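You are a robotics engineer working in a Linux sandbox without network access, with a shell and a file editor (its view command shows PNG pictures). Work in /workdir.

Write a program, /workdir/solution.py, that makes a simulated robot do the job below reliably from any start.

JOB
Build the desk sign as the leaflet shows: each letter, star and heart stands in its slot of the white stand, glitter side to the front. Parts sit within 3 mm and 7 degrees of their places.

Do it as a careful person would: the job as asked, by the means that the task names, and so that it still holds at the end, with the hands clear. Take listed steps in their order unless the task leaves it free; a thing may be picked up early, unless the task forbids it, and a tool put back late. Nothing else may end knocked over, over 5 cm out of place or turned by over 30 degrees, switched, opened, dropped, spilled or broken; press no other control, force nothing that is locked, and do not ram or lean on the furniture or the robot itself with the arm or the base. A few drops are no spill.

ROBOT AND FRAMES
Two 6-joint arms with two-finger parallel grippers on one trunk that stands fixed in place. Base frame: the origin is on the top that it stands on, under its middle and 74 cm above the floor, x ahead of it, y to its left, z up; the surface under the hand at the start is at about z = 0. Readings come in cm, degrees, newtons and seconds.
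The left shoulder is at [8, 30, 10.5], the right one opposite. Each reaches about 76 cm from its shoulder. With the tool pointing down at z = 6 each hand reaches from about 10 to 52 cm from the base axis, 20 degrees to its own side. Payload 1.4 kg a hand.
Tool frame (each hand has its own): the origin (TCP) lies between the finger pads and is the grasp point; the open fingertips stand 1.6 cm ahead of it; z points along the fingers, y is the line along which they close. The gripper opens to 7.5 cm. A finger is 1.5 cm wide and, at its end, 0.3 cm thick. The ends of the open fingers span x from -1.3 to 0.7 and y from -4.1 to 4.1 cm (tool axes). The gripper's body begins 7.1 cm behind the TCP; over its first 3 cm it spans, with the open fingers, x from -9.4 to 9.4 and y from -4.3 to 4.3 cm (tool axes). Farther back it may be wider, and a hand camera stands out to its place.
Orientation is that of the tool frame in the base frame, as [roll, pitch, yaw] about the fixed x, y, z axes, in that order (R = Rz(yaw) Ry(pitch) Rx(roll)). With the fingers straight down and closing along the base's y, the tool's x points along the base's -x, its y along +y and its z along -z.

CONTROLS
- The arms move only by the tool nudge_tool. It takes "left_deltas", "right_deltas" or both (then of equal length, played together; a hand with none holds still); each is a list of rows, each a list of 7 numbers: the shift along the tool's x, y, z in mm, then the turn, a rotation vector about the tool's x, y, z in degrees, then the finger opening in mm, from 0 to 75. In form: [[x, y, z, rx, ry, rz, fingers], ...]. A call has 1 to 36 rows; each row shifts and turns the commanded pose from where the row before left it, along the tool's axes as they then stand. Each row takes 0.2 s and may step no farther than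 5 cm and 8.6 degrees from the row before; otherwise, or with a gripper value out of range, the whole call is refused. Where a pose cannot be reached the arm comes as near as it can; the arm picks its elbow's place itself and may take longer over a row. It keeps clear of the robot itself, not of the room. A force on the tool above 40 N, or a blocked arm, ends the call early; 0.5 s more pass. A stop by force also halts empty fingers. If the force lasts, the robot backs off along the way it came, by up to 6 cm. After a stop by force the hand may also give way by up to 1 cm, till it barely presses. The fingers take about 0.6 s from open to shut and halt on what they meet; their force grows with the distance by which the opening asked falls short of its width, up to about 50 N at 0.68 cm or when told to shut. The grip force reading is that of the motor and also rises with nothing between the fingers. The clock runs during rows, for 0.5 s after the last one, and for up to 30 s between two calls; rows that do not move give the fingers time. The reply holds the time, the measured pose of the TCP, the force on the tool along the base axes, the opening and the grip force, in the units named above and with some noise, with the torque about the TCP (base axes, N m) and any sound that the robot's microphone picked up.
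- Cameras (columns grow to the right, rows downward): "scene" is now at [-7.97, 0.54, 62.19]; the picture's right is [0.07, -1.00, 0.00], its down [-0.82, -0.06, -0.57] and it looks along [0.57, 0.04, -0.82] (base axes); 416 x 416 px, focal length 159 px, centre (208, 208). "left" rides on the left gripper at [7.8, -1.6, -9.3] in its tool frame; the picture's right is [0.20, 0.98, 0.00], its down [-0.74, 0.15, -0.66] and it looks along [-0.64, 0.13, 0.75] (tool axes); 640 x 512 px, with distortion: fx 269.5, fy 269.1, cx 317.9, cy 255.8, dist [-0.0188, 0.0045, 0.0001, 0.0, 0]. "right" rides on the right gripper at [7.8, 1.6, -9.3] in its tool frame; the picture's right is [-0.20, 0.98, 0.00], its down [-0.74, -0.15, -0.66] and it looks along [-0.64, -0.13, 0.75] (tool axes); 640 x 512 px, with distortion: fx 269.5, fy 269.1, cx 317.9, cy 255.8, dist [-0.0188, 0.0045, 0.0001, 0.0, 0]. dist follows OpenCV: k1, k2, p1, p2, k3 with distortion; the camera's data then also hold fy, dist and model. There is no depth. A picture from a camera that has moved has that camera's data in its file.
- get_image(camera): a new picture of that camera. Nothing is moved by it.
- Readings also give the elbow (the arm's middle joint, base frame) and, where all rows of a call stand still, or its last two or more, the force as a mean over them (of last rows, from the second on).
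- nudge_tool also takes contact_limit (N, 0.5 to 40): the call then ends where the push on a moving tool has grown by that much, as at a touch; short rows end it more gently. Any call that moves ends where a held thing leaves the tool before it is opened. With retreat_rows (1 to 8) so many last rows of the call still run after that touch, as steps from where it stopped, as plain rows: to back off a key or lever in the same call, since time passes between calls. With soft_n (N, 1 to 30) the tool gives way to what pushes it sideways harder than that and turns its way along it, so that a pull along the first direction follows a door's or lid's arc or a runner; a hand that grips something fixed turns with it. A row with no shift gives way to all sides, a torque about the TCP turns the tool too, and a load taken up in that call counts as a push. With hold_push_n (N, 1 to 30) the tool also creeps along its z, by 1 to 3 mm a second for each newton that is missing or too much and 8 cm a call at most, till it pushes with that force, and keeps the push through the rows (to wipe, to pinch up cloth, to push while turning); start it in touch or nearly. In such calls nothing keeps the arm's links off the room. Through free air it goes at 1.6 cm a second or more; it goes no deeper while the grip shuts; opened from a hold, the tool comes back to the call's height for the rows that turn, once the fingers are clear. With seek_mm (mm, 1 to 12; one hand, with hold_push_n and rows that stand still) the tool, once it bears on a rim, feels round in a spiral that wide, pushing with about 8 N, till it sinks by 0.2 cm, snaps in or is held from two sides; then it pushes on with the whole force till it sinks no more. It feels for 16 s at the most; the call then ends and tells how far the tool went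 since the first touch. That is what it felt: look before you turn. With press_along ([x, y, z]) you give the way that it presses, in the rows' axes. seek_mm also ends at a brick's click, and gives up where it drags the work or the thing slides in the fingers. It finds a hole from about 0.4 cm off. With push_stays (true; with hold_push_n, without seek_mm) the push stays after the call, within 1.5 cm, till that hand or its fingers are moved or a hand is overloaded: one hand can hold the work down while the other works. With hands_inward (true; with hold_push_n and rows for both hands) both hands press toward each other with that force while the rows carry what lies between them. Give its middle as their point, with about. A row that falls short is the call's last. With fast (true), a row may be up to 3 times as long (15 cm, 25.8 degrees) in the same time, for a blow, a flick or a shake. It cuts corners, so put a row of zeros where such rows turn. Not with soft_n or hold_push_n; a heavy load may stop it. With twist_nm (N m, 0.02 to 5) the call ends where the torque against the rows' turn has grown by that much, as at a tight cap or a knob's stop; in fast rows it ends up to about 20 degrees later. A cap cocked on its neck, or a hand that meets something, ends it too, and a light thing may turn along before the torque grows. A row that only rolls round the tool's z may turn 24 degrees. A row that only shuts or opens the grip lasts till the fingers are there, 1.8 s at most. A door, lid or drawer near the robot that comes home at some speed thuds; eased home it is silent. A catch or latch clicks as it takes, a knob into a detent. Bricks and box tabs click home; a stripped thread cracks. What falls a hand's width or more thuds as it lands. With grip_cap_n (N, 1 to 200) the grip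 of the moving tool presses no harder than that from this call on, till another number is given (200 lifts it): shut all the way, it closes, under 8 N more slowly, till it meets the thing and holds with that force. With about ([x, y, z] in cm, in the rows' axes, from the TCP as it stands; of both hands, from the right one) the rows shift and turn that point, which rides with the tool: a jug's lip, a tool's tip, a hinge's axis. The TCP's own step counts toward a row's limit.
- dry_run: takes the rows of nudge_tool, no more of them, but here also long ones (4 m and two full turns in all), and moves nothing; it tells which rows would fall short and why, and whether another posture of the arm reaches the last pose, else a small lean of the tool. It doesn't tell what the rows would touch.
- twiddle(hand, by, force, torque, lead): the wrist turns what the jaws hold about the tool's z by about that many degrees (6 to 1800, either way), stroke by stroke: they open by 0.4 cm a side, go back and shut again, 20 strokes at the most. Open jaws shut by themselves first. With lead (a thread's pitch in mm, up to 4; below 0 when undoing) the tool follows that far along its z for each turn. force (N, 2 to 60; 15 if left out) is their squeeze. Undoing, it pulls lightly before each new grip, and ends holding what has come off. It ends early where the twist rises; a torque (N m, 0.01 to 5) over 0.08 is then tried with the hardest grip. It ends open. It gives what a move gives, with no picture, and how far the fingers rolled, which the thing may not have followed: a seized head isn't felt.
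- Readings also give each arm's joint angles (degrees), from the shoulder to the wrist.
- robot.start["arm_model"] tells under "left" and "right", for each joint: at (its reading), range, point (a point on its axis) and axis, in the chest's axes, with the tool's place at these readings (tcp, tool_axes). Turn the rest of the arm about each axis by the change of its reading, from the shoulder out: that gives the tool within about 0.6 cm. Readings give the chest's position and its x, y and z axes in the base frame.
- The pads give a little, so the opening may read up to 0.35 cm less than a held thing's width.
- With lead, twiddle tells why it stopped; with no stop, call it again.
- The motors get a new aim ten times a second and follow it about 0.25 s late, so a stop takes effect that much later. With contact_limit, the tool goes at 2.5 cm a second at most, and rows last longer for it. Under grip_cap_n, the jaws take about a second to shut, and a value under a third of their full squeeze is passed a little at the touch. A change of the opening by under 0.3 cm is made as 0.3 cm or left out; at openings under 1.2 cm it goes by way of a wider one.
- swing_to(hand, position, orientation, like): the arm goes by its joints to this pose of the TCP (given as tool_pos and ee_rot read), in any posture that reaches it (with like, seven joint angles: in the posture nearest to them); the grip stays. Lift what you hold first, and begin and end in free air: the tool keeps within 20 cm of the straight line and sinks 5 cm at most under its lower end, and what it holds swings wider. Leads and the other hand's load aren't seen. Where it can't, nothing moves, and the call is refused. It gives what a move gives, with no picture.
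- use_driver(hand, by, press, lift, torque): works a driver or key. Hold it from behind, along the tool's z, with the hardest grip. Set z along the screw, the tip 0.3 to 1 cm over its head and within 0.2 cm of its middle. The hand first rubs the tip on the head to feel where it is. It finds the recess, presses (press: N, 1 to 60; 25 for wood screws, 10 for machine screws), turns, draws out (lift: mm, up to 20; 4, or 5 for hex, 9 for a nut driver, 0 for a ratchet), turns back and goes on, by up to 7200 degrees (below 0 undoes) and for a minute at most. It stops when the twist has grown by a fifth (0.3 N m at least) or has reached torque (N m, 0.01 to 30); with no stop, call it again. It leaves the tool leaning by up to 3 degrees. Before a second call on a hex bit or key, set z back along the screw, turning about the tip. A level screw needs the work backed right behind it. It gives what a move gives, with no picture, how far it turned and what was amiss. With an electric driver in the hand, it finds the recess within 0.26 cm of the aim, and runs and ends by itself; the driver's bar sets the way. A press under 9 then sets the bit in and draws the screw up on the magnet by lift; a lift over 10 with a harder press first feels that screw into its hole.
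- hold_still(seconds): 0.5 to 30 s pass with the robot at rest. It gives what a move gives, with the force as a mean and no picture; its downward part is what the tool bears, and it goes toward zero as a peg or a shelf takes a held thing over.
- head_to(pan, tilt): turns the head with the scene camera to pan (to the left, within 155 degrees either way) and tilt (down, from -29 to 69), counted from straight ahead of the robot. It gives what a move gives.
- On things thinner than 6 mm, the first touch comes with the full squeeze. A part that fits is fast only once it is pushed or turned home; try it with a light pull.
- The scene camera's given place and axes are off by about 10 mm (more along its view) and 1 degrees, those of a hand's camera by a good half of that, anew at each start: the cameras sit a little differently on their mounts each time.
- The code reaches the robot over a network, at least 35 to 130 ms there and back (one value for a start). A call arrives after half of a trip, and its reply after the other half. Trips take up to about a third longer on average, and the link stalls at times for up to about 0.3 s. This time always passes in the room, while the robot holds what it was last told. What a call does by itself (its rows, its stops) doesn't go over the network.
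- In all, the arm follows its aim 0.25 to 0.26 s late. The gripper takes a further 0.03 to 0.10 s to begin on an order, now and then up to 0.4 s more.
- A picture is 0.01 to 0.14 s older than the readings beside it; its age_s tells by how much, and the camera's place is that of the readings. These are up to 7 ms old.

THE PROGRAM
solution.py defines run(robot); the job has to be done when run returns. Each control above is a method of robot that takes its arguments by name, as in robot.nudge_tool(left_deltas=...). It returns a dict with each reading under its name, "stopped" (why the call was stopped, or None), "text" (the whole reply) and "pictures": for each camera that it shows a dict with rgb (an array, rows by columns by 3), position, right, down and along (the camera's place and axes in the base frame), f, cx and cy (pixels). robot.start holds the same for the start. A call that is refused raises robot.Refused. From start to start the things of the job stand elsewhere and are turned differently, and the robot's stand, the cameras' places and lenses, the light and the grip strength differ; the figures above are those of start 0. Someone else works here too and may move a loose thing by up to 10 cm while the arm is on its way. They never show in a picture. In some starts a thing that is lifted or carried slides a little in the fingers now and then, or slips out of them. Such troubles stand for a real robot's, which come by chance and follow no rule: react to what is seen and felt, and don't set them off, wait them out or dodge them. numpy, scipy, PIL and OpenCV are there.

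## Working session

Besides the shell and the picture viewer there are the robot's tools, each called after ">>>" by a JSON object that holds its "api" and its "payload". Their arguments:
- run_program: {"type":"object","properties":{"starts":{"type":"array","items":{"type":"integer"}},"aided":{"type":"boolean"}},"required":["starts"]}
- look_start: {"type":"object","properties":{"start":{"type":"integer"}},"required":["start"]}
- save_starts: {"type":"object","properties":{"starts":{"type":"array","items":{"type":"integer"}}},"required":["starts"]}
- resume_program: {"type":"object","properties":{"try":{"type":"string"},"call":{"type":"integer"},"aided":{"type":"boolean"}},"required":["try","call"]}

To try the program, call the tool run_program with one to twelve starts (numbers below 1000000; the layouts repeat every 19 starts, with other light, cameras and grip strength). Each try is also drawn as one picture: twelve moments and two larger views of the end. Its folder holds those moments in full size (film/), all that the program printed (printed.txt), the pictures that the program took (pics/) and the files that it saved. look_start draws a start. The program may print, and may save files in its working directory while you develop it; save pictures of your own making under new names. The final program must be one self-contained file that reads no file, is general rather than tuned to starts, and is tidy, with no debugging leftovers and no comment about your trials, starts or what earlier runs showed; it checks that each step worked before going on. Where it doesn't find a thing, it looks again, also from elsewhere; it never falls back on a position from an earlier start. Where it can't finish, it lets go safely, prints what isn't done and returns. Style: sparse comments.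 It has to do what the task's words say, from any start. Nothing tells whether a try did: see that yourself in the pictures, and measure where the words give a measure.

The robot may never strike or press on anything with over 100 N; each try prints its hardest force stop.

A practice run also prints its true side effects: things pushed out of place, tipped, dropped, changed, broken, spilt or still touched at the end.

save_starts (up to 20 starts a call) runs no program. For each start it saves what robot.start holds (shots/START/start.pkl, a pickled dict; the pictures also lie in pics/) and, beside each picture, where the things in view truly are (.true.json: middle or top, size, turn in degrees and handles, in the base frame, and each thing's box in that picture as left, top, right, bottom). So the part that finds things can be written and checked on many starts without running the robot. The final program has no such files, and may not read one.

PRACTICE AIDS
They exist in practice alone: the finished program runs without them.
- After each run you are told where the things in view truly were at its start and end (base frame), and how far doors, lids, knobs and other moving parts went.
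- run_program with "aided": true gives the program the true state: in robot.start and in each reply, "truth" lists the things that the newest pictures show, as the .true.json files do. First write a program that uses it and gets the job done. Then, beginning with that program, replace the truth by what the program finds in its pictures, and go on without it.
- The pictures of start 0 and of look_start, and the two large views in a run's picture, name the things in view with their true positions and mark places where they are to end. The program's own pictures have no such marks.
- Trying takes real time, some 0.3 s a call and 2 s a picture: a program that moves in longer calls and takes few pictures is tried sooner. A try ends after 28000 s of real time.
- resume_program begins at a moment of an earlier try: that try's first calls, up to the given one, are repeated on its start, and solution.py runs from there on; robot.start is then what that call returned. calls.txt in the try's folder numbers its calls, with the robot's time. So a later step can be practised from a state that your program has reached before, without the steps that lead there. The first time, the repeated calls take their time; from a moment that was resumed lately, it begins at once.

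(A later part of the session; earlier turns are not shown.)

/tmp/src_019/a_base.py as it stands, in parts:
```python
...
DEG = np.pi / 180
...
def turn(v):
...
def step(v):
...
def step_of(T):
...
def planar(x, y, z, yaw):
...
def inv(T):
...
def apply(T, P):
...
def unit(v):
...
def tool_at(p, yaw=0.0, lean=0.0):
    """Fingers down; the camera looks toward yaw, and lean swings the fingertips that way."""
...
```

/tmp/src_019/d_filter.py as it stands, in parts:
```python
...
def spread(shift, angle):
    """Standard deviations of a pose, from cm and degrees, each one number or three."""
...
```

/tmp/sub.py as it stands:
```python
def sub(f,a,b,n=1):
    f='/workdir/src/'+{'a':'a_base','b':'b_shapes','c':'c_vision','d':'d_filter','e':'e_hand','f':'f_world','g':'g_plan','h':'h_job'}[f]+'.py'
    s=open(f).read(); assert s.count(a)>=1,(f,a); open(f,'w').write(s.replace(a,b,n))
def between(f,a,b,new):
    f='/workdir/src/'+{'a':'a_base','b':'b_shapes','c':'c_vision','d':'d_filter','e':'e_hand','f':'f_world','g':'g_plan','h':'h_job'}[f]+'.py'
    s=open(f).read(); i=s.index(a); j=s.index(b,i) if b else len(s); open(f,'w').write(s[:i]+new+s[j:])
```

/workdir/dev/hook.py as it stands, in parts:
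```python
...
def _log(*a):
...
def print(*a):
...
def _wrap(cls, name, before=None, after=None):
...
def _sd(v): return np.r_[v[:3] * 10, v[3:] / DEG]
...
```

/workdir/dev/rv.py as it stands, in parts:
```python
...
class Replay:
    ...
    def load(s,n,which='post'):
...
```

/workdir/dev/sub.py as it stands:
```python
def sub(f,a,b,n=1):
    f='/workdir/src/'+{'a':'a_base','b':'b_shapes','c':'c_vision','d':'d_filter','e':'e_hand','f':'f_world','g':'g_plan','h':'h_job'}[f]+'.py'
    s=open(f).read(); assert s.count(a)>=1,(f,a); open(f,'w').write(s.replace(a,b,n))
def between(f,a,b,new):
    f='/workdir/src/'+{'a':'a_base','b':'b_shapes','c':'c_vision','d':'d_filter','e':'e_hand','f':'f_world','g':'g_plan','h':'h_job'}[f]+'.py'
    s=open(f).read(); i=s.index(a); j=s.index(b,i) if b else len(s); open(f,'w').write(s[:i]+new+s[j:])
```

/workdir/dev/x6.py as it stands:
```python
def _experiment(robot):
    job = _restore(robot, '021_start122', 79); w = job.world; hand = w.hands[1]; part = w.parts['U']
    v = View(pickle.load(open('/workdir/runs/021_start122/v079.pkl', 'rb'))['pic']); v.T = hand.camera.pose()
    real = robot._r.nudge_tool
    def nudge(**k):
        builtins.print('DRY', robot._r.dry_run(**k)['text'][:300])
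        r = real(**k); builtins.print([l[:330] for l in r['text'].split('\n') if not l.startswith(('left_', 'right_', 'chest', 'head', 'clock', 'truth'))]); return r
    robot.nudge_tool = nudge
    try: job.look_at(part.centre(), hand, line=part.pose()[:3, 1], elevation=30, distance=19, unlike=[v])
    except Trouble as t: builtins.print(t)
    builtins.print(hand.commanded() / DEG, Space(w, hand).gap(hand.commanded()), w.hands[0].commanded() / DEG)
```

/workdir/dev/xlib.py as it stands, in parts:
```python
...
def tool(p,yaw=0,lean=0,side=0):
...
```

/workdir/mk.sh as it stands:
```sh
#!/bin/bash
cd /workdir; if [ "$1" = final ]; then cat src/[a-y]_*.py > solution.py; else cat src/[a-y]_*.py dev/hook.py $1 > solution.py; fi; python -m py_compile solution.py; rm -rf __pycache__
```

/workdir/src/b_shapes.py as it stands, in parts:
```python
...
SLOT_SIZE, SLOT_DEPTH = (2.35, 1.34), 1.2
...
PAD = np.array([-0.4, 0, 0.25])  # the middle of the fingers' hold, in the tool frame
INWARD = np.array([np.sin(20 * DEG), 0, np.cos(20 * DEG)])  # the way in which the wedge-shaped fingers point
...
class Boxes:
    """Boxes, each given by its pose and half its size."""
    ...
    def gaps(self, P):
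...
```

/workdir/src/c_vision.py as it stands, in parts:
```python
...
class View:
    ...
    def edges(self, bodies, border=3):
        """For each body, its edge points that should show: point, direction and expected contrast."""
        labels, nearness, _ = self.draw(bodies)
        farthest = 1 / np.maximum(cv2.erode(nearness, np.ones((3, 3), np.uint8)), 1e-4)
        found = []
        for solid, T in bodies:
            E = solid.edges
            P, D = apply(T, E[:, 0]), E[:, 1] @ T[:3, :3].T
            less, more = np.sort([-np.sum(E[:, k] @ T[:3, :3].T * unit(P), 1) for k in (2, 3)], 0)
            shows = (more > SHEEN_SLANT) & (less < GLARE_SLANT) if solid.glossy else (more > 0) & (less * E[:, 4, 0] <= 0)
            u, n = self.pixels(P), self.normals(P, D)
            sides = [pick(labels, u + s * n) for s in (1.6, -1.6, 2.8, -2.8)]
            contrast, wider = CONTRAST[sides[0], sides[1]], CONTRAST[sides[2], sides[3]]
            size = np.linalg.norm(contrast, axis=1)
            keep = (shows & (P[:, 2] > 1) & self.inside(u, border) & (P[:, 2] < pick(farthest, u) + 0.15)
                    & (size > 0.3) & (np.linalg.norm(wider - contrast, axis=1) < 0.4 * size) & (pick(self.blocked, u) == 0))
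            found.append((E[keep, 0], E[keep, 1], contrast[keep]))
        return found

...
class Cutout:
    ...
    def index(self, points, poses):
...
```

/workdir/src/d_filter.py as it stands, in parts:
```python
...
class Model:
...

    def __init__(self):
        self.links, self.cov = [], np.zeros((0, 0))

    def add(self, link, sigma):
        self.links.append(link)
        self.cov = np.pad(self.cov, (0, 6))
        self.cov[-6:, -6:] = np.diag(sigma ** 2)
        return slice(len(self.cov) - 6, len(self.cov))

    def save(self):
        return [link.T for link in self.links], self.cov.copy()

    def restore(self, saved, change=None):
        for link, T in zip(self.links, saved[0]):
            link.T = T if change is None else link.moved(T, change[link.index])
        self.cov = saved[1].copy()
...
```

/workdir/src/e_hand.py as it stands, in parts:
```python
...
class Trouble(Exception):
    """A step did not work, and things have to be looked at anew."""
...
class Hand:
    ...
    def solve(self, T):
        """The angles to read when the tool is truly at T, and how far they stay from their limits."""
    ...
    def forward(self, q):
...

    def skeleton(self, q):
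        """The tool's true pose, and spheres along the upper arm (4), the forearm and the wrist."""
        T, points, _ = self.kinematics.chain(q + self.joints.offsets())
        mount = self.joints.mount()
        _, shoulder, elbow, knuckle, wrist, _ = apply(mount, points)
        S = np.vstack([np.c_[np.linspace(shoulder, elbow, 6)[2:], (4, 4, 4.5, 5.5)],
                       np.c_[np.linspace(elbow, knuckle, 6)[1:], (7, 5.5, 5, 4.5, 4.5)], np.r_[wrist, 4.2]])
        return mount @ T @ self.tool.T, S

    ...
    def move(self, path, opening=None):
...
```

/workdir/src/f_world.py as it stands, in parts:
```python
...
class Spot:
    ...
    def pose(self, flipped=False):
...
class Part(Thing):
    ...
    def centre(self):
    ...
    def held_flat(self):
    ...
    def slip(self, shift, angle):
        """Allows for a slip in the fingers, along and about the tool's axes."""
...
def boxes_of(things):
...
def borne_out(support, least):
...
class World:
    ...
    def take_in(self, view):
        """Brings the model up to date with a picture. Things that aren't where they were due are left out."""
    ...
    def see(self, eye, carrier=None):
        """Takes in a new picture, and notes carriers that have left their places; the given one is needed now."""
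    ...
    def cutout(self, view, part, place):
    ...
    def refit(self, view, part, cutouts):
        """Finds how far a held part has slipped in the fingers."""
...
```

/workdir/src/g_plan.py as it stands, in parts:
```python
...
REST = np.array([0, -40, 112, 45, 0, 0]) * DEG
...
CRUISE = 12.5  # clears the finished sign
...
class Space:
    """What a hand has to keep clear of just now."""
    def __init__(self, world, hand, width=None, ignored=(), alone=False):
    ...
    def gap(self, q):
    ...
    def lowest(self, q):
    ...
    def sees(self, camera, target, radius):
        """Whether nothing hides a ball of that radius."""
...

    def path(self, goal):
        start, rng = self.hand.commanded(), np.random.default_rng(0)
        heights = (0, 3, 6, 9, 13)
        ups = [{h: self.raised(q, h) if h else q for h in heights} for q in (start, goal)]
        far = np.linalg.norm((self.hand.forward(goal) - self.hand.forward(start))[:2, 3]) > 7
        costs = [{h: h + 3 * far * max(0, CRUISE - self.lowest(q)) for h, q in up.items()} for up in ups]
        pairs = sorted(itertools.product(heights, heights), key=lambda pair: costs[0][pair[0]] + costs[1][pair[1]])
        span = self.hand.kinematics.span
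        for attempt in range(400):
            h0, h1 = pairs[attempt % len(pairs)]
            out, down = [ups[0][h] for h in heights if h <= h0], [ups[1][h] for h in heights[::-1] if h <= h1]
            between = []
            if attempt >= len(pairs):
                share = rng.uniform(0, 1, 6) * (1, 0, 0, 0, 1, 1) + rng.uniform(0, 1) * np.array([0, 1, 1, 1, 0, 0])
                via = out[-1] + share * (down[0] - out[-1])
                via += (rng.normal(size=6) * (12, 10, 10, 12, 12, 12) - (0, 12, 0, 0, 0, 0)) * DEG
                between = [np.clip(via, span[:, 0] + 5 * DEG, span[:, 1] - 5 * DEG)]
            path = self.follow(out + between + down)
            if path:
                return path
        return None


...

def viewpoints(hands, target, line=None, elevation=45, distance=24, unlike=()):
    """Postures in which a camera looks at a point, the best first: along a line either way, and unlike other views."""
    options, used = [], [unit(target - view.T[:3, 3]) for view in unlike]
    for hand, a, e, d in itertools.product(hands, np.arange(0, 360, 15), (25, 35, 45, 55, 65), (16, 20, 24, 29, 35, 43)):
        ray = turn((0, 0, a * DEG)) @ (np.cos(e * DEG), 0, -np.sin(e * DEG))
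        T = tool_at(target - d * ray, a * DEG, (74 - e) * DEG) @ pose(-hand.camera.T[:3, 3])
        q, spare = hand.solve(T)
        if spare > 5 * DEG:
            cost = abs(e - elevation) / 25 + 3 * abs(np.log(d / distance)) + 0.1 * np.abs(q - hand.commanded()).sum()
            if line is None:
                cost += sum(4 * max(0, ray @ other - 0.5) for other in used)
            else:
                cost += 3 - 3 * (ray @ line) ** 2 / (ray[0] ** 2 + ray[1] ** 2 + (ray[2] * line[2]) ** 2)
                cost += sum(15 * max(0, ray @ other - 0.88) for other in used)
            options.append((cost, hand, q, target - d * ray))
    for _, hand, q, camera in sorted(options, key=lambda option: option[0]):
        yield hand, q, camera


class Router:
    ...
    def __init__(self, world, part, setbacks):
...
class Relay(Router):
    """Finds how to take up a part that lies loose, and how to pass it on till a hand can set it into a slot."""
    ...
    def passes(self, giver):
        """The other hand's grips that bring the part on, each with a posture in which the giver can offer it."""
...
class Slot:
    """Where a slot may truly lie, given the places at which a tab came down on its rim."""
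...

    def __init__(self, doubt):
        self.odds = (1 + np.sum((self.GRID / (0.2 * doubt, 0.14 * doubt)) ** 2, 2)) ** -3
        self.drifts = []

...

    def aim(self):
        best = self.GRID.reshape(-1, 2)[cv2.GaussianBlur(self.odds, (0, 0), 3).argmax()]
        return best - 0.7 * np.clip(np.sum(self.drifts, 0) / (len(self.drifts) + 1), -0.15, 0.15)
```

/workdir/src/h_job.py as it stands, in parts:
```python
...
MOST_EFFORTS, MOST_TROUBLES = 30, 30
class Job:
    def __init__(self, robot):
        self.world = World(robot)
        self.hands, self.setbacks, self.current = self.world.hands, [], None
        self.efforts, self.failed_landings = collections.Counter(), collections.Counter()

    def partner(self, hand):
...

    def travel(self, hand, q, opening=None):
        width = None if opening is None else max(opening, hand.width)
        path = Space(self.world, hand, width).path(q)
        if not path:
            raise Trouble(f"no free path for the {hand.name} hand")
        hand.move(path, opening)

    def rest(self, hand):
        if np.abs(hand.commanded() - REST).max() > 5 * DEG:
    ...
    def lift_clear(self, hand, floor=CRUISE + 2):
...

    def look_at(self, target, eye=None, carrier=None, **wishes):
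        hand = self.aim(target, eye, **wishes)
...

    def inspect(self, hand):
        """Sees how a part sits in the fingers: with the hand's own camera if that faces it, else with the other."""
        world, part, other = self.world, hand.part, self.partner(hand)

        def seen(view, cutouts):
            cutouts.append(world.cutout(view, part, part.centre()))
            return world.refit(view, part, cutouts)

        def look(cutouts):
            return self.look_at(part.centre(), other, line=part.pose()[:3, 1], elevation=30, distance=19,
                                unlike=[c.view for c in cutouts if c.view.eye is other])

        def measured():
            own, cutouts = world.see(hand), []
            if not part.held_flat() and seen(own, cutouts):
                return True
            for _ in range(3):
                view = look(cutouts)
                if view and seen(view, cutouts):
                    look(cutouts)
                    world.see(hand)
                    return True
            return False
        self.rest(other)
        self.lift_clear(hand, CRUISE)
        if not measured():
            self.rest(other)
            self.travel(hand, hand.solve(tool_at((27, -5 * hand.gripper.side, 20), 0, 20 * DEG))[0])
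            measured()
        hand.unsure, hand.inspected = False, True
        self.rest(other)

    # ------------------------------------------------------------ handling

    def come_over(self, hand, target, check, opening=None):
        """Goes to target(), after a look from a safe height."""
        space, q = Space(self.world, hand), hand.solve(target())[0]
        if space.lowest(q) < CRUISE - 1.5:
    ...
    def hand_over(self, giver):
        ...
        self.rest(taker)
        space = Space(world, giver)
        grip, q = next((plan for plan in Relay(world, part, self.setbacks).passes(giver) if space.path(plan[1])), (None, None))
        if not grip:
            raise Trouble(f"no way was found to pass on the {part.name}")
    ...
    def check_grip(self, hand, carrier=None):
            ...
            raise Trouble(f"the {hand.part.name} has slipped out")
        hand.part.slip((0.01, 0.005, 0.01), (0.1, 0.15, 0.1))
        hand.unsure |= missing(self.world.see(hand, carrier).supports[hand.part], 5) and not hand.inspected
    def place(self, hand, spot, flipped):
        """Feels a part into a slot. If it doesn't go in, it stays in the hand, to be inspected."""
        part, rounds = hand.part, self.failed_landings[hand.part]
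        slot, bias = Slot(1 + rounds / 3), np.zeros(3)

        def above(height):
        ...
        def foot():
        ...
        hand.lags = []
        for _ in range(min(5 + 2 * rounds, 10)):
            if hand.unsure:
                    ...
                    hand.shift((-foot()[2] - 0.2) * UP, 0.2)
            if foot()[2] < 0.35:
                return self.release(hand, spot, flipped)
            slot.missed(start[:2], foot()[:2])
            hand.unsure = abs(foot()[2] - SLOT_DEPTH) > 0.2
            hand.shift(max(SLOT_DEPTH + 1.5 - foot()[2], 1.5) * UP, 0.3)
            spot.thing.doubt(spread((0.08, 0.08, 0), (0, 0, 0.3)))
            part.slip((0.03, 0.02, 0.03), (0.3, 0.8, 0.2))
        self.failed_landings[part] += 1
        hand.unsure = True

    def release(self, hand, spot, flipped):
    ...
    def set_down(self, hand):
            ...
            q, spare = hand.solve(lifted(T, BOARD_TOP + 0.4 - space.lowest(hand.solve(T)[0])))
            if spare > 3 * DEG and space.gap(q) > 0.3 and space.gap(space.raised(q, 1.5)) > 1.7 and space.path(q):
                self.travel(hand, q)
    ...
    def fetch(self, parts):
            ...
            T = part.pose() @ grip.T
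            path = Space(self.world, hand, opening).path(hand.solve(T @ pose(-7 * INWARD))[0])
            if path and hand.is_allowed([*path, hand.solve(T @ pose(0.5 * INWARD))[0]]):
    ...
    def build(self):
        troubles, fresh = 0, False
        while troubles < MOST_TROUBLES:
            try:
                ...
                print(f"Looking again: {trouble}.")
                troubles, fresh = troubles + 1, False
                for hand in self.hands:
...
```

```bash
cd /workdir/dev; python rv.py ../runs/021_start121 T 33 34 42 50 57 58; python ev.py 021_start121 70 175 f | cut -c1-100
```

```text
70 seated [0.29 -0.33 -0.17 -0.19 0.21 -0.09]
70 PICK T left 1 15 from 19
79 closed 1.1 [0.71 0.29 -1. -0.54 0.06 -0.43]
82 PLACE T 3 0
87 foot [-0.12 -0.59 16.3 -0.05 -0.1 0.16] [0.8 -0.1 0.2] w 1.1
89 foot [0.48 -0.24 18.5 -0.03 0.1 -0.21] [1.1 0.3 1.3] w 1.1
90 foot [0.16 -0.56 14.5 -0.91 0.36 0.03] [1.0 0.3 10.1] w 1.1
91 foot [0.57 1.2 16.2 -0.23 0.08 0.04] [-3.0 2.0 -1.2] w 1.1
91 INSPECT True
95 refit False [0. 0. 0. 0. 0. 0.]
97 refit True [0.37 -0.05 -0.03 -0.24 -7.7 -0.02]
101 PLACE T 3 0
106 foot [0.06 0.15 14.9 0.43 -0.27 0.18] [2.5 0.5 1.3] w 1.1
108 foot [-0.16 -0.27 17.0 -0.14 -0.07 -0.15] [2.7 0.0 1.7] w 1.1
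109 foot [-0.86 0.2 7.2 -0.24 0.12 0.09] [2.7 -0.7 3.5] w 1.1
110 foot [-0.38 0.16 6.5 -0.99 0.19 0.17] [1.6 -0.1 8.8] w 1.1
111 foot [-0.41 0.14 6.0 -1.7 0.37 0.16] [0.7 0.7 13.2] w 1.1
111 !! None [-0.03 -2.1 -2.4 3.0 0.24 -0.34] []
112 foot [-0.14 0.28 6.9 -0.99 0.19 0.16] [-2.9 0.4 -0.8] w 1.1
112 INSPECT True
116 refit False [0. 0. 0. 0. 0. 0.]
118 refit True [-0.17 -0.03 1.4 -0.15 -5.6 -0.08]
122 PLACE T 3 0
127 foot [0.91 0.04 17.9 -0.06 0.07 0.16] [0.2 0.1 1.9] w 1.1
129 foot [-0.24 -0.74 17.1 -0.24 -0.05 -0.01] [1.1 0.7 1.2] w 1.1
130 foot [-0.43 -0.4 16.5 -0.13 -0.34 0.01] [1.6 0.7 0.8] w 1.1
131 foot [-0.75 -0.08 8.8 -0.14 -0.25 0.11] [3.0 0.4 5.9] w 1.1
132 foot [-0.38 -0.28 8.1 -0.96 -0.08 0.19] [1.1 0.6 13.3] w 1.1
132 !! None [0.16 -1.7 -2.3 2.7 0.24 -0.13] []
133 foot [-0.45 -0.29 7.5 -1.8 -0.01 0.26] [0.8 1.5 18.0] w 1.1
133 !! None [0.12 -3.0 -3.2 4.0 0.2 -0.27] []
134 foot [-0.62 -0.14 8.4 -1.3 0.01 0.15] [-3.2 2.1 3.9] w 1.1
134 INSPECT True
138 refit False [0. 0. 0. 0. 0. 0.]
140 refit True [0.59 -0.04 1.1 -0.08 -7.2 -0.12]
144 PLACE T 3 0
149 foot [-0.04 -0.24 17.8 -0.13 0.14 0.03] [0.7 0.5 0.5] w 1.1
151 foot [0.62 0.6 16.9 0.05 -0.09 0.26] [-0.6 0.3 0.2] w 1.1
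152 foot [-0.55 -0.54 17.6 -0.31 0.02 -0.27] [1.0 0.1 1.5] w 1.1
153 foot [-0.08 -0.12 10.0 -0.13 -0.08 -0.17] [2.8 1.0 8.9] w 1.1
154 foot [-0.47 -0.22 9.3 -1.2 0.07 0.1] [2.1 3.0 13.7] w 1.1
154 !! None [0.19 -2.0 -2.7 3.3 0.49 0.01] []
155 foot [-0.55 -0.24 8.4 -2.0 0.44 0.25] [1.0 5.0 21.4] w 1.1
155 !! None [0.42 -3.4 -3.7 4.9 0.81 0.08] []
156 foot [-0.76 -0.19 9.2 -1.5 0.47 0.16] [-2.1 4.0 8.7] w 1.1
156 INSPECT True
160 refit True [-0.62 -0.1 -1.9 -0.26 12.6 0.13]
164 PLACE T 3 0
169 foot [-0.34 -0.21 17.2 0.1 0.13 0.06] [1.5 -1.3 1.3] w 1.1
171 foot [0.57 -0.45 16.2 -0.07 -0.41 0.01] [2.3 -0.6 0.6] w 1.1
172 foot [0.66 -0.96 17.1 0.01 -0.09 -0.02] [1.2 -0.2 0.7] w 1.1
173 foot [0.58 0.26 15.9 0.01 -0.21 0.16] [1.7 0.1 0.6] w 1.1
174 foot [-0.14 0.16 5.7 -0.18 -0.23 0.21] [1.7 -0.8 1.0] w 1.1
175 foot [-0.01 -0.13 0.84 -0.28 -0.23 0.23] [0.9 -0.2 4.0] w 1.1
```

View /workdir/z.png

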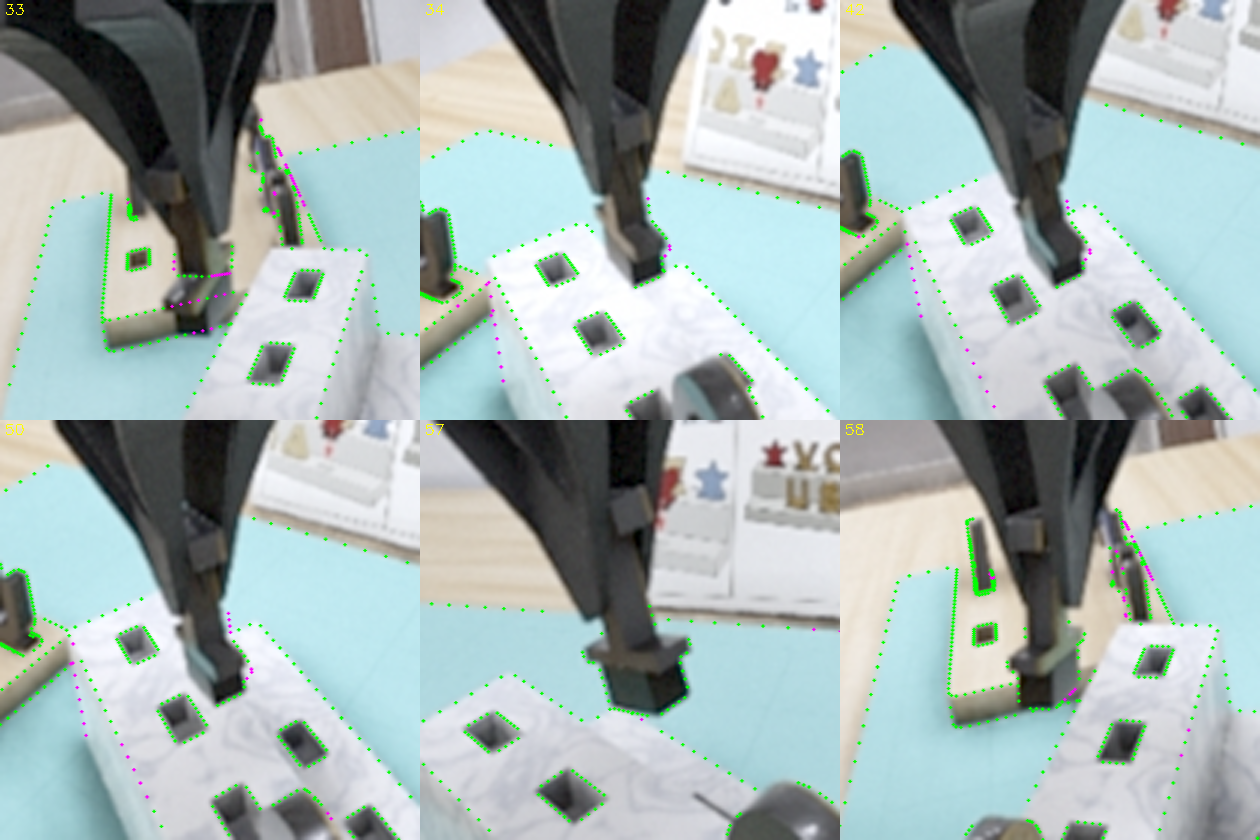

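```bash
cd /workdir/dev; rm -rf /tmp/src_021; cp -r ../src /tmp/src_021; cat > p1.py <<'EOF'
from sub import *
# ---- routes
between('g','    def path(self, goal):','        start, rng','''    def paths(self, goal):
''')
sub('g','''            if path:
                return path
        return None
''','''            if path:
                yield path
''')
between('h','    def travel(self','    def rest(','''    def route(self, hand, q, opening=None):
        """A way to a posture that keeps clear of all things and that the robot accepts, if there is one."""
        paths = Space(self.world, hand, opening and max(opening, hand.width)).paths(q)
        return next(filter(hand.is_allowed, itertools.islice(paths, 4)), None)

    def travel(self, hand, q, opening=None):
        path = self.route(hand, q, opening)
        if not path:
            raise Trouble(f"no free path for the {hand.name} hand")
        hand.move(path, opening)

''')
between('h','    def aim(self','    def look_at(','''    def aim(self, target, eye=None, floor=CRUISE - 3, radius=4, suits=lambda camera: True, **wishes):
        """Points the camera of eye, or else of any empty hand, at a place. Gives the hand, if one can get there."""
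        spaces = {hand: Space(self.world, hand, alone=eye is None) for hand in self.hands}
        eyes = [eye] if eye else [hand for hand in self.hands if not hand.part]
        options = ((hand, q) for hand, q, camera in viewpoints(eyes, target, self.troubles, **wishes) if suits(camera)
                   and spaces[hand].lowest(q) > floor and spaces[hand].gap(q) > 3 and spaces[hand].sees(camera, target, radius))
        for hand, q in itertools.islice(options, 6):
            if eye is None:
                self.rest(self.partner(hand))
            path = self.route(hand, q)
            if path:
                hand.move(path)
                return hand
        return None

''')
sub('g','''def viewpoints(hands, target, line=None, elevation=45, distance=24, unlike=()):
    """Postures in which a camera looks at a point, the best first: along a line either way, and unlike other views."""
    options, used = [], [unit(target - view.T[:3, 3]) for view in unlike]
''','''def viewpoints(hands, target, variety, line=None, elevation=45, distance=24, unlike=()):
    """Postures in which a camera looks at a point, the best first: along a line either way, and unlike other views."""
    options, used, rng = [], [unit(target - view.T[:3, 3]) for view in unlike], np.random.default_rng(variety)
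''')
sub('g','options.append((cost, hand, q, target - d * ray))','options.append((cost + rng.uniform(0, min(0.2 * variety, 1)), hand, q, target - d * ray))')
sub('h','''        space = Space(world, giver)
        grip, q = next((plan for plan in Relay(world, part, self.setbacks).passes(giver) if space.path(plan[1])), (None, None))
''','''        plans = Relay(world, part, self.setbacks).passes(giver)
        grip, q = next((plan for plan in plans if self.route(giver, plan[1])), (None, None))
''')
sub('h','and space.path(q):','and self.route(hand, q):')
sub('h','path = Space(self.world, hand, opening).path(hand.solve(T @ pose(-7 * INWARD))[0])','path = self.route(hand, hand.solve(T @ pose(-7 * INWARD))[0], opening)')
sub('h','''        self.efforts, self.failed_landings = collections.Counter(), collections.Counter()
''','''        self.efforts, self.searches, self.troubles = collections.Counter(), collections.defaultdict(Slot), 0
''')
sub('h','''        troubles, fresh = 0, False
        while troubles < MOST_TROUBLES:''','''        fresh = False
        while self.troubles < MOST_TROUBLES:''')
sub('h','troubles, fresh = troubles + 1, False','self.troubles, fresh = self.troubles + 1, False')
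# ---- slot search
between('g','    def __init__(self, doubt):',None,'''    def __init__(self):
        self.rounds, self.chances, self.drifts = 0, np.ones(self.GRID.shape[:2]), []

    def missed(self, above, landed):
        self.drifts.append(landed - above)
        self.chances *= 1 - 0.8 * np.exp(-np.sum((self.GRID - 0.3 * above - 0.7 * landed) ** 2, 2) / 0.09 ** 2)

    def widen(self):
        self.rounds, self.chances, self.drifts = self.rounds + 1, self.chances ** 0.6, self.drifts[-3:]

    def aim(self):
        odds = self.chances * (1 + np.sum((self.GRID / (0.2, 0.14) / (1 + self.rounds / 3)) ** 2, 2)) ** -3
        best = self.GRID.reshape(-1, 2)[cv2.GaussianBlur(odds, (0, 0), 3).argmax()]
        return best - 0.7 * np.clip(np.sum(self.drifts, 0) / (len(self.drifts) + 1), -0.15, 0.15)
''')
sub('h','''        part, rounds = hand.part, self.failed_landings[hand.part]
        slot, bias = Slot(1 + rounds / 3), np.zeros(3)
''','''        part, slot, bias = hand.part, self.searches[hand.part, spot], np.zeros(3)
''')
sub('h','min(5 + 2 * rounds, 10)','min(5 + 2 * slot.rounds, 10)')
sub('h','''            if foot()[2] < 0.35:
                return self.release(hand, spot, flipped)
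            slot.missed(start[:2], foot()[:2])
            hand.unsure = abs(foot()[2] - SLOT_DEPTH) > 0.2
''','''            if foot()[2] < 0.35:
                del self.searches[part, spot]
                return self.release(hand, spot, flipped)
            hand.unsure = abs(foot()[2] - SLOT_DEPTH) > 0.2
            if not (hand.unsure and slot.is_new()):
                slot.missed(start[:2], foot()[:2])
''')
sub('h','''            part.slip((0.03, 0.02, 0.03), (0.3, 0.8, 0.2))
        self.failed_landings[part] += 1
''','''            part.slip((0.03, 0, 0.03), (0, 0.8, 0))
        slot.widen()
''')
sub('h','hand.part.slip((0.01, 0.005, 0.01), (0.1, 0.15, 0.1))','hand.part.slip((0.01, 0, 0.01), (0, 0.15, 0))')
EOF
python p1.py; grep -n "is_new" ../src/*.py
```

```text
../src/h_job.py:368:            if not (hand.unsure and slot.is_new()):
```

```bash
cd /workdir/dev; cat > p2.py <<'EOF'
from sub import *
sub('h','if not (hand.unsure and slot.is_new()):','if hand.inspected or not hand.unsure:')
between('h','    def inspect(self','    # ------------------------------------------------------------ handling','''    def inspect(self, hand):
        """Finds how a part sits in the fingers, holding it out to the other hand's camera if need be."""
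        world, part, other = self.world, hand.part, self.partner(hand)

        def measured():
            view, cutouts, fitted = world.see(hand), [], False
            if not part.held_flat() and world.refit(view, part, [world.cutout(view, part, part.centre())]):
                return True
            while len(cutouts) < 4 and (view := self.face(part, other, [c.view for c in cutouts])):
                if fitted and borne_out(view.supports[part], 0.75):
                    break
                cutouts.append(world.cutout(view, part, part.centre()))
                fitted = world.refit(view, part, cutouts)
            world.see(hand)
            return fitted
        self.rest(other)
        self.lift_clear(hand, CRUISE)
        if part.held_flat() or not measured():
            for x in np.roll((24, 40, 32), self.efforts[part] // 6):
                self.rest(other)
                self.travel(hand, hand.offering(x))
                if measured():
                    break
        hand.unsure, hand.inspected = False, True
        self.rest(other)

    def face(self, part, eye, unlike):
        """A picture of a held part's face, with no other part behind it."""
        dark = Boxes(boxes_of(other for other in self.world.parts.values() if other is not part))
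        normal, foot, shares = part.pose()[:3, 1], apply(part.pose(), (0, 0, 1.5)), np.linspace(1, 4, 60)

        def suits(camera):
            clear = (dark.gaps(camera + np.outer(shares, foot - camera)) > 2 * shares).all()
            return clear and (abs(unit(foot - camera) @ normal) > 0.75 or not part.held_flat())
        return self.look_at(part.centre(), eye, suits=suits, line=normal, elevation=40, distance=18, unlike=unlike)

''')
sub('e','''    def skeleton(self, q):''','''    def offering(self, x):
        """The posture in which the hand shows what it holds to the other one."""
        side = self.gripper.side
        return self.solve(pose((x, -3 * side, 20), turn((25 * DEG * side, 0, 0))) @ tool_at((0, 0, 0), 0, 20 * DEG))[0]

    def skeleton(self, q):''')
EOF
python p2.py; cat > an12.py <<'EOF'
from rv import *
for run,n,name in (('021_start121',32,'T'),('021_start122',356,'A'),('021_start122',370,'A')):
    r=Replay('../runs/'+run);r.load(n);w=r.w;part=w.parts[name]
    for hand in w.hands:
        other=w.hands[1-w.hands.index(hand)]
        for h in w.hands: h.part=None
        hand.part=part;part.parent=hand.tool;other.joints.read=REST.copy();other.width=other.opening=2.2;hand.width=1.1;hand.opening=0
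        for x in (24,40,32):
            q=hand.offering(x);hand.joints.read=q;other.joints.read=REST.copy()
            sp=Space(w,other);own=Space(w,hand)
            dark = Boxes(boxes_of(o for o in w.parts.values() if o is not part))
            normal, foot, shares = part.pose()[:3, 1], apply(part.pose(), (0, 0, 1.5)), np.linspace(1, 4, 60)
            out=[];class_=[]
            for k in range(3):
              for h,qq,cam in viewpoints([other],part.centre(),0,line=normal,elevation=40,distance=18,unlike=class_):
                clear=(dark.gaps(cam + np.outer(shares, foot - cam)) > 2 * shares).all();f=abs(unit(foot - cam) @ normal)
                if clear and f>.75 and sp.lowest(qq)>CRUISE-3 and sp.gap(qq)>3 and sp.sees(cam,part.centre(),4):
                    ray=unit(part.centre()-cam)
                    out.append('f%.2f d%.0f az%.0f el%.0f'%(f,np.linalg.norm(foot-cam),np.arctan2(ray[1],ray[0])/DEG,-np.arcsin(ray[2])/DEG))
                    class V: T=pose(cam)
                    class_.append(V);break
            print(run[-3:],hand.name,x,'spare %.0f gap %.1f low %.1f'%(hand.solve(hand.forward(q))[1]/DEG,own.gap(q),own.lowest(q)),out)
EOF
python an12.py
```

```text
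121 left 24 spare 33 gap 4.9 low 16.1 ['f0.88 d24 az60 el25', 'f0.75 d24 az45 el35', 'f0.88 d24 az60 el25']
121 left 40 spare 21 gap 12.8 low 16.1 ['f0.97 d24 az75 el25', 'f0.75 d24 az45 el35', 'f0.97 d24 az75 el25']
121 left 32 spare 30 gap 7.7 low 16.1 ['f0.87 d24 az60 el35', 'f0.97 d24 az75 el25', 'f0.75 d24 az45 el35']
121 right 24 spare 31 gap 5.1 low 16.1 ['f0.75 d29 az-45 el25', 'f0.75 d29 az-45 el25', 'f0.75 d29 az-45 el25']
121 right 40 spare 20 gap 12.9 low 16.1 ['f0.97 d24 az-75 el25', 'f0.75 d29 az-45 el35', 'f0.97 d24 az-75 el25']
121 right 32 spare 29 gap 9.1 low 16.1 ['f0.87 d24 az-60 el35', 'f0.97 d24 az-75 el25', 'f0.75 d29 az-45 el35']
122 left 24 spare 29 gap 5.2 low 16.1 ['f1.00 d20 az90 el25', 'f1.00 d20 az90 el25', 'f1.00 d20 az90 el25']
122 left 40 spare 18 gap 9.5 low 16.1 ['f0.97 d24 az75 el25', 'f0.76 d24 az45 el35', 'f0.97 d24 az75 el25']
122 left 32 spare 28 gap 4.5 low 16.1 ['f0.87 d24 az60 el35', 'f0.97 d24 az75 el25', 'f0.76 d24 az45 el35']
122 right 24 spare 28 gap 5.4 low 16.2 ['f1.00 d20 az-90 el25', 'f1.00 d20 az-90 el25', 'f1.00 d20 az-90 el25']
122 right 40 spare 16 gap 9.6 low 16.2 ['f0.97 d20 az-75 el25', 'f0.76 d24 az-45 el35', 'f0.97 d20 az-75 el25']
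122 right 32 spare 27 gap 4.7 low 16.2 ['f0.97 d20 az-75 el25', 'f0.76 d24 az-45 el35', 'f0.97 d20 az-75 el25']
122 left 24 spare 30 gap 5.2 low 16.3 ['f1.00 d20 az90 el25', 'f1.00 d20 az90 el25', 'f1.00 d20 az90 el25']
122 left 40 spare 19 gap 9.5 low 16.3 ['f0.97 d20 az75 el25', 'f0.76 d24 az45 el35', 'f0.97 d20 az75 el25']
122 left 32 spare 28 gap 4.6 low 16.3 ['f0.97 d20 az75 el25', 'f0.76 d24 az45 el35', 'f0.97 d20 az75 el25']
122 right 24 spare 28 gap 5.4 low 16.3 ['f1.00 d20 az-90 el25', 'f1.00 d20 az-90 el25', 'f1.00 d20 az-90 el25']
122 right 40 spare 16 gap 9.6 low 16.3 ['f0.97 d20 az-75 el25', 'f0.76 d24 az-45 el35', 'f0.97 d20 az-75 el25']
122 right 32 spare 27 gap 4.8 low 16.3 ['f0.97 d20 az-75 el25', 'f0.76 d24 az-45 el35', 'f0.97 d20 az-75 el25']
```

```bash
cd /workdir/dev; cat > an12.py <<'EOF'
from rv import *
import g_dummy
EOF
cat > an12.py <<'EOF'
from rv import *
R=[(Replay('../runs/'+run),n,name) for run,n,name in (('021_start121',32,'T'),('021_start122',370,'A'))]
res=[]
for x,y,z,yaw,roll in itertools.product((24,32,40),(0,8),(20,),(0,25,45),(0,25)):
    counts=[];gaps=[]
    for r,n,name in R:
      r.load(n);w=r.w;part=w.parts[name]
      for hand in w.hands:
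        other=w.hands[1-w.hands.index(hand)];side=hand.gripper.side
        for h in w.hands: h.part=None
        hand.part=part;part.parent=hand.tool;other.joints.read=REST.copy();other.width=other.opening=2.2;hand.width=1.1;hand.opening=0
        q,spare=hand.solve(planar(x,-y*side,z,yaw*DEG*side)@pose(R=turn((roll*DEG*side,0,0)))@tool_at((0,0,0),0,20*DEG));hand.joints.read=q
        sp=Space(w,other);own=Space(w,hand);gaps.append(min(own.gap(q),spare/DEG))
        dark = Boxes(boxes_of(o for o in w.parts.values() if o is not part))
        normal, foot, shares = part.pose()[:3, 1], apply(part.pose(), (0, 0, 1.5)), np.linspace(1, 4, 60)
        c=[0,0]
        for h,qq,cam in viewpoints([other],part.centre(),0,line=normal,elevation=40,distance=18):
            f=abs(unit(foot - cam) @ normal)
            if f>.8 and np.linalg.norm(part.centre()-cam)<21 and sp.lowest(qq)>CRUISE-3 and sp.gap(qq)>3 and sp.sees(cam,part.centre(),4):
                c[0]+=1;c[1]+=(dark.gaps(cam + np.outer(shares, foot - cam)) > 2 * shares).all()
        counts.append('%d/%d'%(c[1],c[0]))
    print(x,y,z,yaw,roll,counts,'%.1f'%min(gaps))
EOF
python an12.py
```

```text
24 0 20 0 0 ['0/0', '0/0', '0/0', '0/0'] -1.6
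24 0 20 0 25 ['0/1', '0/0', '1/2', '1/2'] 4.9
24 0 20 25 0 ['0/0', '0/0', '0/0', '0/0'] 4.8
24 0 20 25 25 ['0/1', '0/0', '1/3', '1/4'] 4.9
24 0 20 45 0 ['0/0', '0/0', '0/0', '0/0'] 4.8
24 0 20 45 25 ['1/1', '0/0', '0/4', '0/3'] 4.9
24 8 20 0 0 ['0/0', '0/0', '0/0', '0/0'] 4.0
24 8 20 0 25 ['0/1', '0/0', '3/3', '2/3'] 4.6
24 8 20 25 0 ['0/0', '0/0', '0/0', '0/0'] 4.5
24 8 20 25 25 ['0/1', '0/0', '2/3', '1/4'] 4.7
24 8 20 45 0 ['0/0', '0/0', '0/0', '0/0'] 4.5
24 8 20 45 25 ['1/1', '0/0', '1/3', '0/2'] 4.7
32 0 20 0 0 ['0/0', '0/0', '0/0', '0/0'] -4.9
32 0 20 0 25 ['0/1', '0/0', '1/1', '1/2'] 4.6
32 0 20 25 0 ['0/0', '0/0', '0/0', '0/0'] 2.8
32 0 20 25 25 ['1/1', '0/0', '2/2', '3/4'] 4.6
32 0 20 45 0 ['0/0', '0/0', '0/0', '0/0'] 4.5
32 0 20 45 25 ['1/1', '0/0', '4/4', '3/3'] 4.6
32 8 20 0 0 ['0/0', '0/0', '0/0', '0/0'] 4.8
32 8 20 0 25 ['0/1', '0/0', '2/2', '1/2'] 4.9
32 8 20 25 0 ['0/0', '0/0', '0/0', '0/0'] 4.7
32 8 20 25 25 ['0/1', '0/0', '2/3', '3/4'] 4.9
32 8 20 45 0 ['0/0', '0/0', '0/0', '0/0'] 4.8
32 8 20 45 25 ['1/1', '0/0', '4/4', '3/3'] 4.9
40 0 20 0 0 ['0/0', '0/0', '0/0', '0/0'] -16.4
40 0 20 0 25 ['0/0', '0/0', '1/1', '1/1'] 9.5
40 0 20 25 0 ['0/0', '0/0', '0/0', '0/0'] -12.2
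40 0 20 25 25 ['1/1', '0/0', '2/2', '3/3'] 3.8
40 0 20 45 0 ['0/0', '0/0', '0/0', '0/0'] -11.7
40 0 20 45 25 ['1/1', '0/0', '4/4', '3/3'] -13.9
40 8 20 0 0 ['0/0', '0/0', '0/0', '0/0'] -1.7
40 8 20 0 25 ['0/0', '0/0', '1/1', '1/1'] 9.6
40 8 20 25 0 ['0/0', '0/0', '0/0', '0/0'] 2.9
40 8 20 25 25 ['1/1', '0/0', '2/2', '3/3'] 9.0
40 8 20 45 0 ['0/0', '0/0', '0/0', '0/0'] 2.3
40 8 20 45 25 ['1/1', '0/0', '4/4', '3/3'] -11.9
```

```bash
cd /workdir/dev; cat > an13.py <<'EOF'
from rv import *
R=[(Replay('../runs/'+run),n,name) for run,n,name in (('021_start121',32,'T'),('021_start122',370,'A'))]
x,y,z,yaw,roll=map(float,sys.argv[1:6])
for r,n,name in R:
      r.load(n);w=r.w;part=w.parts[name]
      for hand in w.hands[1:]:
        other=w.hands[1-w.hands.index(hand)];side=hand.gripper.side
        for h in w.hands: h.part=None
        hand.part=part;part.parent=hand.tool;other.joints.read=REST.copy();other.width=other.opening=2.2;hand.width=1.1;hand.opening=0
        q,spare=hand.solve(planar(x,-y*side,z,yaw*DEG*side)@pose(R=turn((roll*DEG*side,0,0)))@tool_at((0,0,0),0,20*DEG));hand.joints.read=q
        sp=Space(w,other);own=Space(w,hand);print(name,part.centre(),part.pose()[:3,1],q/DEG)
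        normal, foot, shares = part.pose()[:3, 1], apply(part.pose(), (0, 0, 1.5)), np.linspace(1, 4, 60)
        for h,qq,cam in viewpoints([other],part.centre(),0,line=normal,elevation=40,distance=18):
            f=abs(unit(foot - cam) @ normal);ray=unit(part.centre()-cam)
            if f>.9 and np.linalg.norm(part.centre()-cam)<21:
                print('f%.2f d%.0f az%.0f el%.0f'%(f,np.linalg.norm(part.centre()-cam),np.arctan2(ray[1],ray[0])/DEG,-np.arcsin(ray[2])/DEG),'low %.1f gap %.1f'%(sp.lowest(qq),sp.gap(qq)),sp.sees(cam,part.centre(),4))
EOF
python an13.py 32 8 20 45 25 | head -50
```

```text
T [32.21 -7.22 19.13] [ 0.64 -0.64 -0.42] [ 27.37  11.63  78.15  76.32 -30.28  -7.41]
f0.97 d20 az-45 el35 low 26.5 gap 1.0 True
f0.97 d16 az-45 el35 low 24.2 gap -1.7 True
f0.95 d20 az-60 el35 low 26.5 gap 0.3 True
f0.94 d16 az-60 el35 low 24.2 gap -2.2 True
f0.94 d20 az-30 el35 low 26.5 gap 1.1 True
f0.94 d16 az-30 el35 low 24.2 gap -1.6 True
f1.00 d20 az-45 el25 low 25.7 gap 2.3 True
f1.00 d16 az-45 el25 low 24.0 gap -1.4 True
f0.97 d20 az-60 el25 low 25.7 gap 1.7 True
f0.97 d16 az-60 el25 low 24.0 gap -1.5 True
f0.97 d20 az-30 el25 low 25.7 gap 2.5 True
f0.97 d16 az-30 el25 low 24.0 gap -0.7 True
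A [32.04 -7.22 18.9 ] [-0.64  0.64  0.42] [ 26.4   17.45  71.18  83.06 -30.67 -12.53]
f0.97 d20 az-45 el35 low 26.6 gap 2.7 True
f0.97 d16 az-45 el35 low 24.3 gap -0.7 True
f0.95 d20 az-60 el35 low 26.6 gap 2.1 True
f0.95 d16 az-60 el35 low 24.3 gap -1.2 True
f0.95 d20 az-30 el35 low 26.6 gap 2.4 True
f0.95 d16 az-30 el35 low 24.3 gap -0.7 True
f1.00 d20 az-45 el25 low 25.5 gap 4.0 True
f1.00 d16 az-45 el25 low 23.8 gap 0.5 True
f0.97 d20 az-60 el25 low 25.5 gap 3.4 True
f0.97 d16 az-60 el25 low 23.8 gap -0.2 True
f0.97 d20 az-30 el25 low 25.5 gap 3.3 True
f0.97 d16 az-30 el25 low 23.8 gap 0.7 True
```

```bash
cd /workdir/dev; sed -i 's/itertools.product((24,32,40),(0,8),(20,),(0,25,45),(0,25))/itertools.product((24,30,36),(5,),(17,21),(15,35),(40,55))/' an12.py; python an12.py
```

```text
24 5 17 15 40 ['0/10', '0/5', '3/9', '3/11'] 2.4
24 5 17 15 55 ['1/13', '1/15', '3/11', '3/13'] 3.0
24 5 17 35 40 ['0/10', '0/5', '2/9', '2/10'] 2.4
24 5 17 35 55 ['0/13', '1/13', '1/9', '1/10'] 3.1
24 5 21 15 40 ['5/9', '1/5', '1/7', '2/8'] 6.2
24 5 21 15 55 ['4/8', '3/10', '1/7', '2/7'] 7.0
24 5 21 35 40 ['3/9', '1/5', '1/7', '2/8'] 6.3
24 5 21 35 55 ['3/8', '1/9', '0/6', '0/6'] 7.1
30 5 17 15 40 ['7/10', '1/5', '3/8', '3/10'] 2.1
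30 5 17 15 55 ['9/12', '5/14', '4/9', '6/11'] 2.7
30 5 17 35 40 ['9/11', '3/5', '4/11', '4/13'] 2.1
30 5 17 35 55 ['10/12', '6/13', '4/10', '6/12'] 2.7
30 5 21 15 40 ['5/8', '2/5', '5/6', '4/7'] 6.1
30 5 21 15 55 ['5/8', '5/8', '6/7', '5/8'] 6.7
30 5 21 35 40 ['7/10', '4/5', '7/10', '7/10'] 6.1
30 5 21 35 55 ['6/8', '5/8', '6/7', '6/8'] 6.7
36 5 17 15 40 ['7/8', '4/5', '7/7', '6/7'] 4.3
36 5 17 15 55 ['7/8', '7/8', '8/8', '7/8'] 4.5
36 5 17 35 40 ['10/11', '5/5', '10/10', '9/10'] 4.0
36 5 17 35 55 ['9/9', '9/10', '9/9', '9/9'] 4.0
36 5 21 15 40 ['5/5', '4/5', '4/4', '5/6'] 7.1
36 5 21 15 55 ['5/5', '6/7', '5/5', '6/7'] 7.6
36 5 21 35 40 ['7/7', '5/5', '8/8', '8/9'] 6.9
36 5 21 35 55 ['6/6', '7/7', '6/6', '7/7'] 7.3
```

```bash
cd /workdir/dev; cat > p3.py <<'EOF'
from sub import *
between('e','        side = self.gripper.side\n        return self.solve(pose((x, -3','    def skeleton','''        side = self.gripper.side
        T = planar(x, -5 * side, 20, 30 * DEG * side) @ pose(R=turn((48 * DEG * side, 0, 0)))
        return self.solve(T @ tool_at((0, 0, 0), 0, 20 * DEG))[0]

''')
sub('h','np.roll((24, 40, 32), self.efforts[part] // 6)','np.roll((34, 38, 28), self.efforts[part] // 6)')
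sub('h','elevation=40, distance=18, unlike=unlike','elevation=35, distance=18, unlike=unlike')
EOF
python p3.py; cat > an14.py <<'EOF'
from rv import *
out={}
for run in ('120','122','124','126'):
    r=Replay('../runs/021_start'+run);w=r.w
    for n in range(20,130,5):
        v=r.load(n,'pre')
        if not v.eye: continue
        w.take_in(v)
        out[run,n]=({t.name+str(i):(s.due,s.share) for i,t in enumerate(w.things) for s in [v.supports[t]] if s.due>20},inv(w.stand.pose())@v.eye.tool.pose())
pickle.dump(out,open(sys.argv[1],'wb'))
EOF
python an14.py /tmp/m0.pkl; cat > p4.py <<'EOF'
from sub import *
sub('c','''        size = np.linalg.norm(contrast, axis=1)
        gain = np.einsum("nsk,nk->ns", change, unit(contrast))
''','''        weights = np.maximum(1.4 * np.abs(unit(contrast)), (0.35, 1, 1)).clip(max=1)  # shadows spoil mere brightness
        change, contrast = change * weights[:, None], contrast * weights
        size = np.linalg.norm(contrast, axis=1)
        gain = np.einsum("nsk,nk->ns", change, unit(contrast))
''')
EOF
python p4.py; python an14.py /tmp/m1.pkl; python - <<'EOF'
from lib import *
A,B=(pickle.load(open('/tmp/m%d.pkl'%i,'rb')) for i in (0,1))
for key in ('stand','holder','board'):
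    d=np.array([(A[k][0][t][1],B[k][0][t][1]) for k in A for t in A[k][0] if t.startswith(key) and t in B[k][0]]);print(key,len(d),d.mean(0),np.percentile(d,5,0))
d=np.array([step_of(inv(A[k][1])@B[k][1]) for k in A]);print(np.abs(d[:,:3]).mean(0)*10,np.abs(d[:,:3]).max(0)*10)
EOF
```

```text
Traceback (most recent call last):
  File "/workdir/dev/an14.py", line 6, in <module>
    v=r.load(n,'pre')
  File "/workdir/dev/rv.py", line 8, in load
    d=pickle.load(open(s.dir+'/v%03d.pkl'%n,'rb'));st=d[which];w=s.w
                  ~~~~^^^^^^^^^^^^^^^^^^^^^^^^^^^
FileNotFoundError: [Errno 2] No such file or directory: '../runs/021_start120/v125.pkl'
Traceback (most recent call last):
  File "/workdir/dev/an14.py", line 6, in <module>
    v=r.load(n,'pre')
  File "/workdir/dev/rv.py", line 8, in load
    d=pickle.load(open(s.dir+'/v%03d.pkl'%n,'rb'));st=d[which];w=s.w
                  ~~~~^^^^^^^^^^^^^^^^^^^^^^^^^^^
FileNotFoundError: [Errno 2] No such file or directory: '../runs/021_start120/v125.pkl'
Traceback (most recent call last):
  File "<stdin>", line 2, in <module>
  File "<stdin>", line 2, in <genexpr>
FileNotFoundError: [Errno 2] No such file or directory: '/tmp/m0.pkl'
```

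```bash
cd /workdir/dev; sed -i 's/range(20,130,5)/range(20,110,4)/' an14.py; python an14.py /tmp/m1.pkl; cp ../src/c_vision.py /tmp/c_new.py; cp /tmp/src_021/c_vision.py ../src/; python an14.py /tmp/m0.pkl; cp /tmp/c_new.py ../src/c_vision.py; cat > an15.py <<'EOF'
from lib import *
A,B=(pickle.load(open('/tmp/m%d.pkl'%i,'rb')) for i in (0,1))
for key in ('stand','holder','board'):
    d=np.array([(A[k][0][t][1],B[k][0][t][1]) for k in A for t in A[k][0] if t.startswith(key) and t in B[k][0]]);print(key,len(d),d.mean(0),np.percentile(d,5,0))
d=np.array([step_of(inv(A[k][1])@B[k][1]) for k in A]);print(np.abs(d[:,:3]).mean(0)*10,np.abs(d[:,:3]).max(0)*10)
EOF
python an15.py
```

```text
stand 45 [0.92 0.95] [0.75 0.81]
holder 75 [0.92 0.93] [0.79 0.8 ]
board 32 [0.98 0.99] [0.92 0.96]
[0.02 0.03 0.05] [0.32 0.73 0.45]
```

```bash
cd /workdir; cat > dev/x7.py <<'EOF'

_RNG = []
def _corrupt(j, r, p, h, *a):
    if not _RNG: _RNG.append(np.random.default_rng(int(abs(h.robot.start['left_tool_pos'][0]) * 100 + abs(h.robot.start['right_tool_pos'][1]) * 1000)))
    g = _RNG[0]; p._true = p.T
    if g.uniform() < .5:
        v = g.uniform(-1, 1, 6) * spread((.3, 0, .3), (0, 14, 0)) * g.uniform(.3, 1)
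        p.T = pose(PAD) @ step(v) @ pose(-PAD) @ p.T
        h.unsure = g.uniform() < .5
        _log('CORRUPT', _sd(step_of(inv(p._true) @ p.T)), h.unsure)
_wrap(Job, 'pick', None, _corrupt)
_wrap(Job, 'inspect', None, lambda j, r, h: hasattr(h.part, '_true') and _log('  INSPECTED', _sd(step_of(inv(h.part._true) @ h.part.T))))
EOF
./mk.sh dev/x7.py; cd dev; timeout 550 python mock.py 3 slip 2>&1 | tail -8
```

```text
   MOCK touch 290 left red star -0.13
   MOCK touch 291 left red star -0.15
   MOCK V seated [-0.09 -0.16 -2.82]
[593] Looking again: the S doesn't sit right.
   MOCK S seated [ 0.12 -0.09 -4.14]
[649] The sign is built.
[649] real 180 cpu 245 {'survey': 4, 'pick': 11, 'land': 28, 'inspect': 5, 'confirm': 6, 'recover': 2, 'gather': 3}
MOCK result all done 322
```

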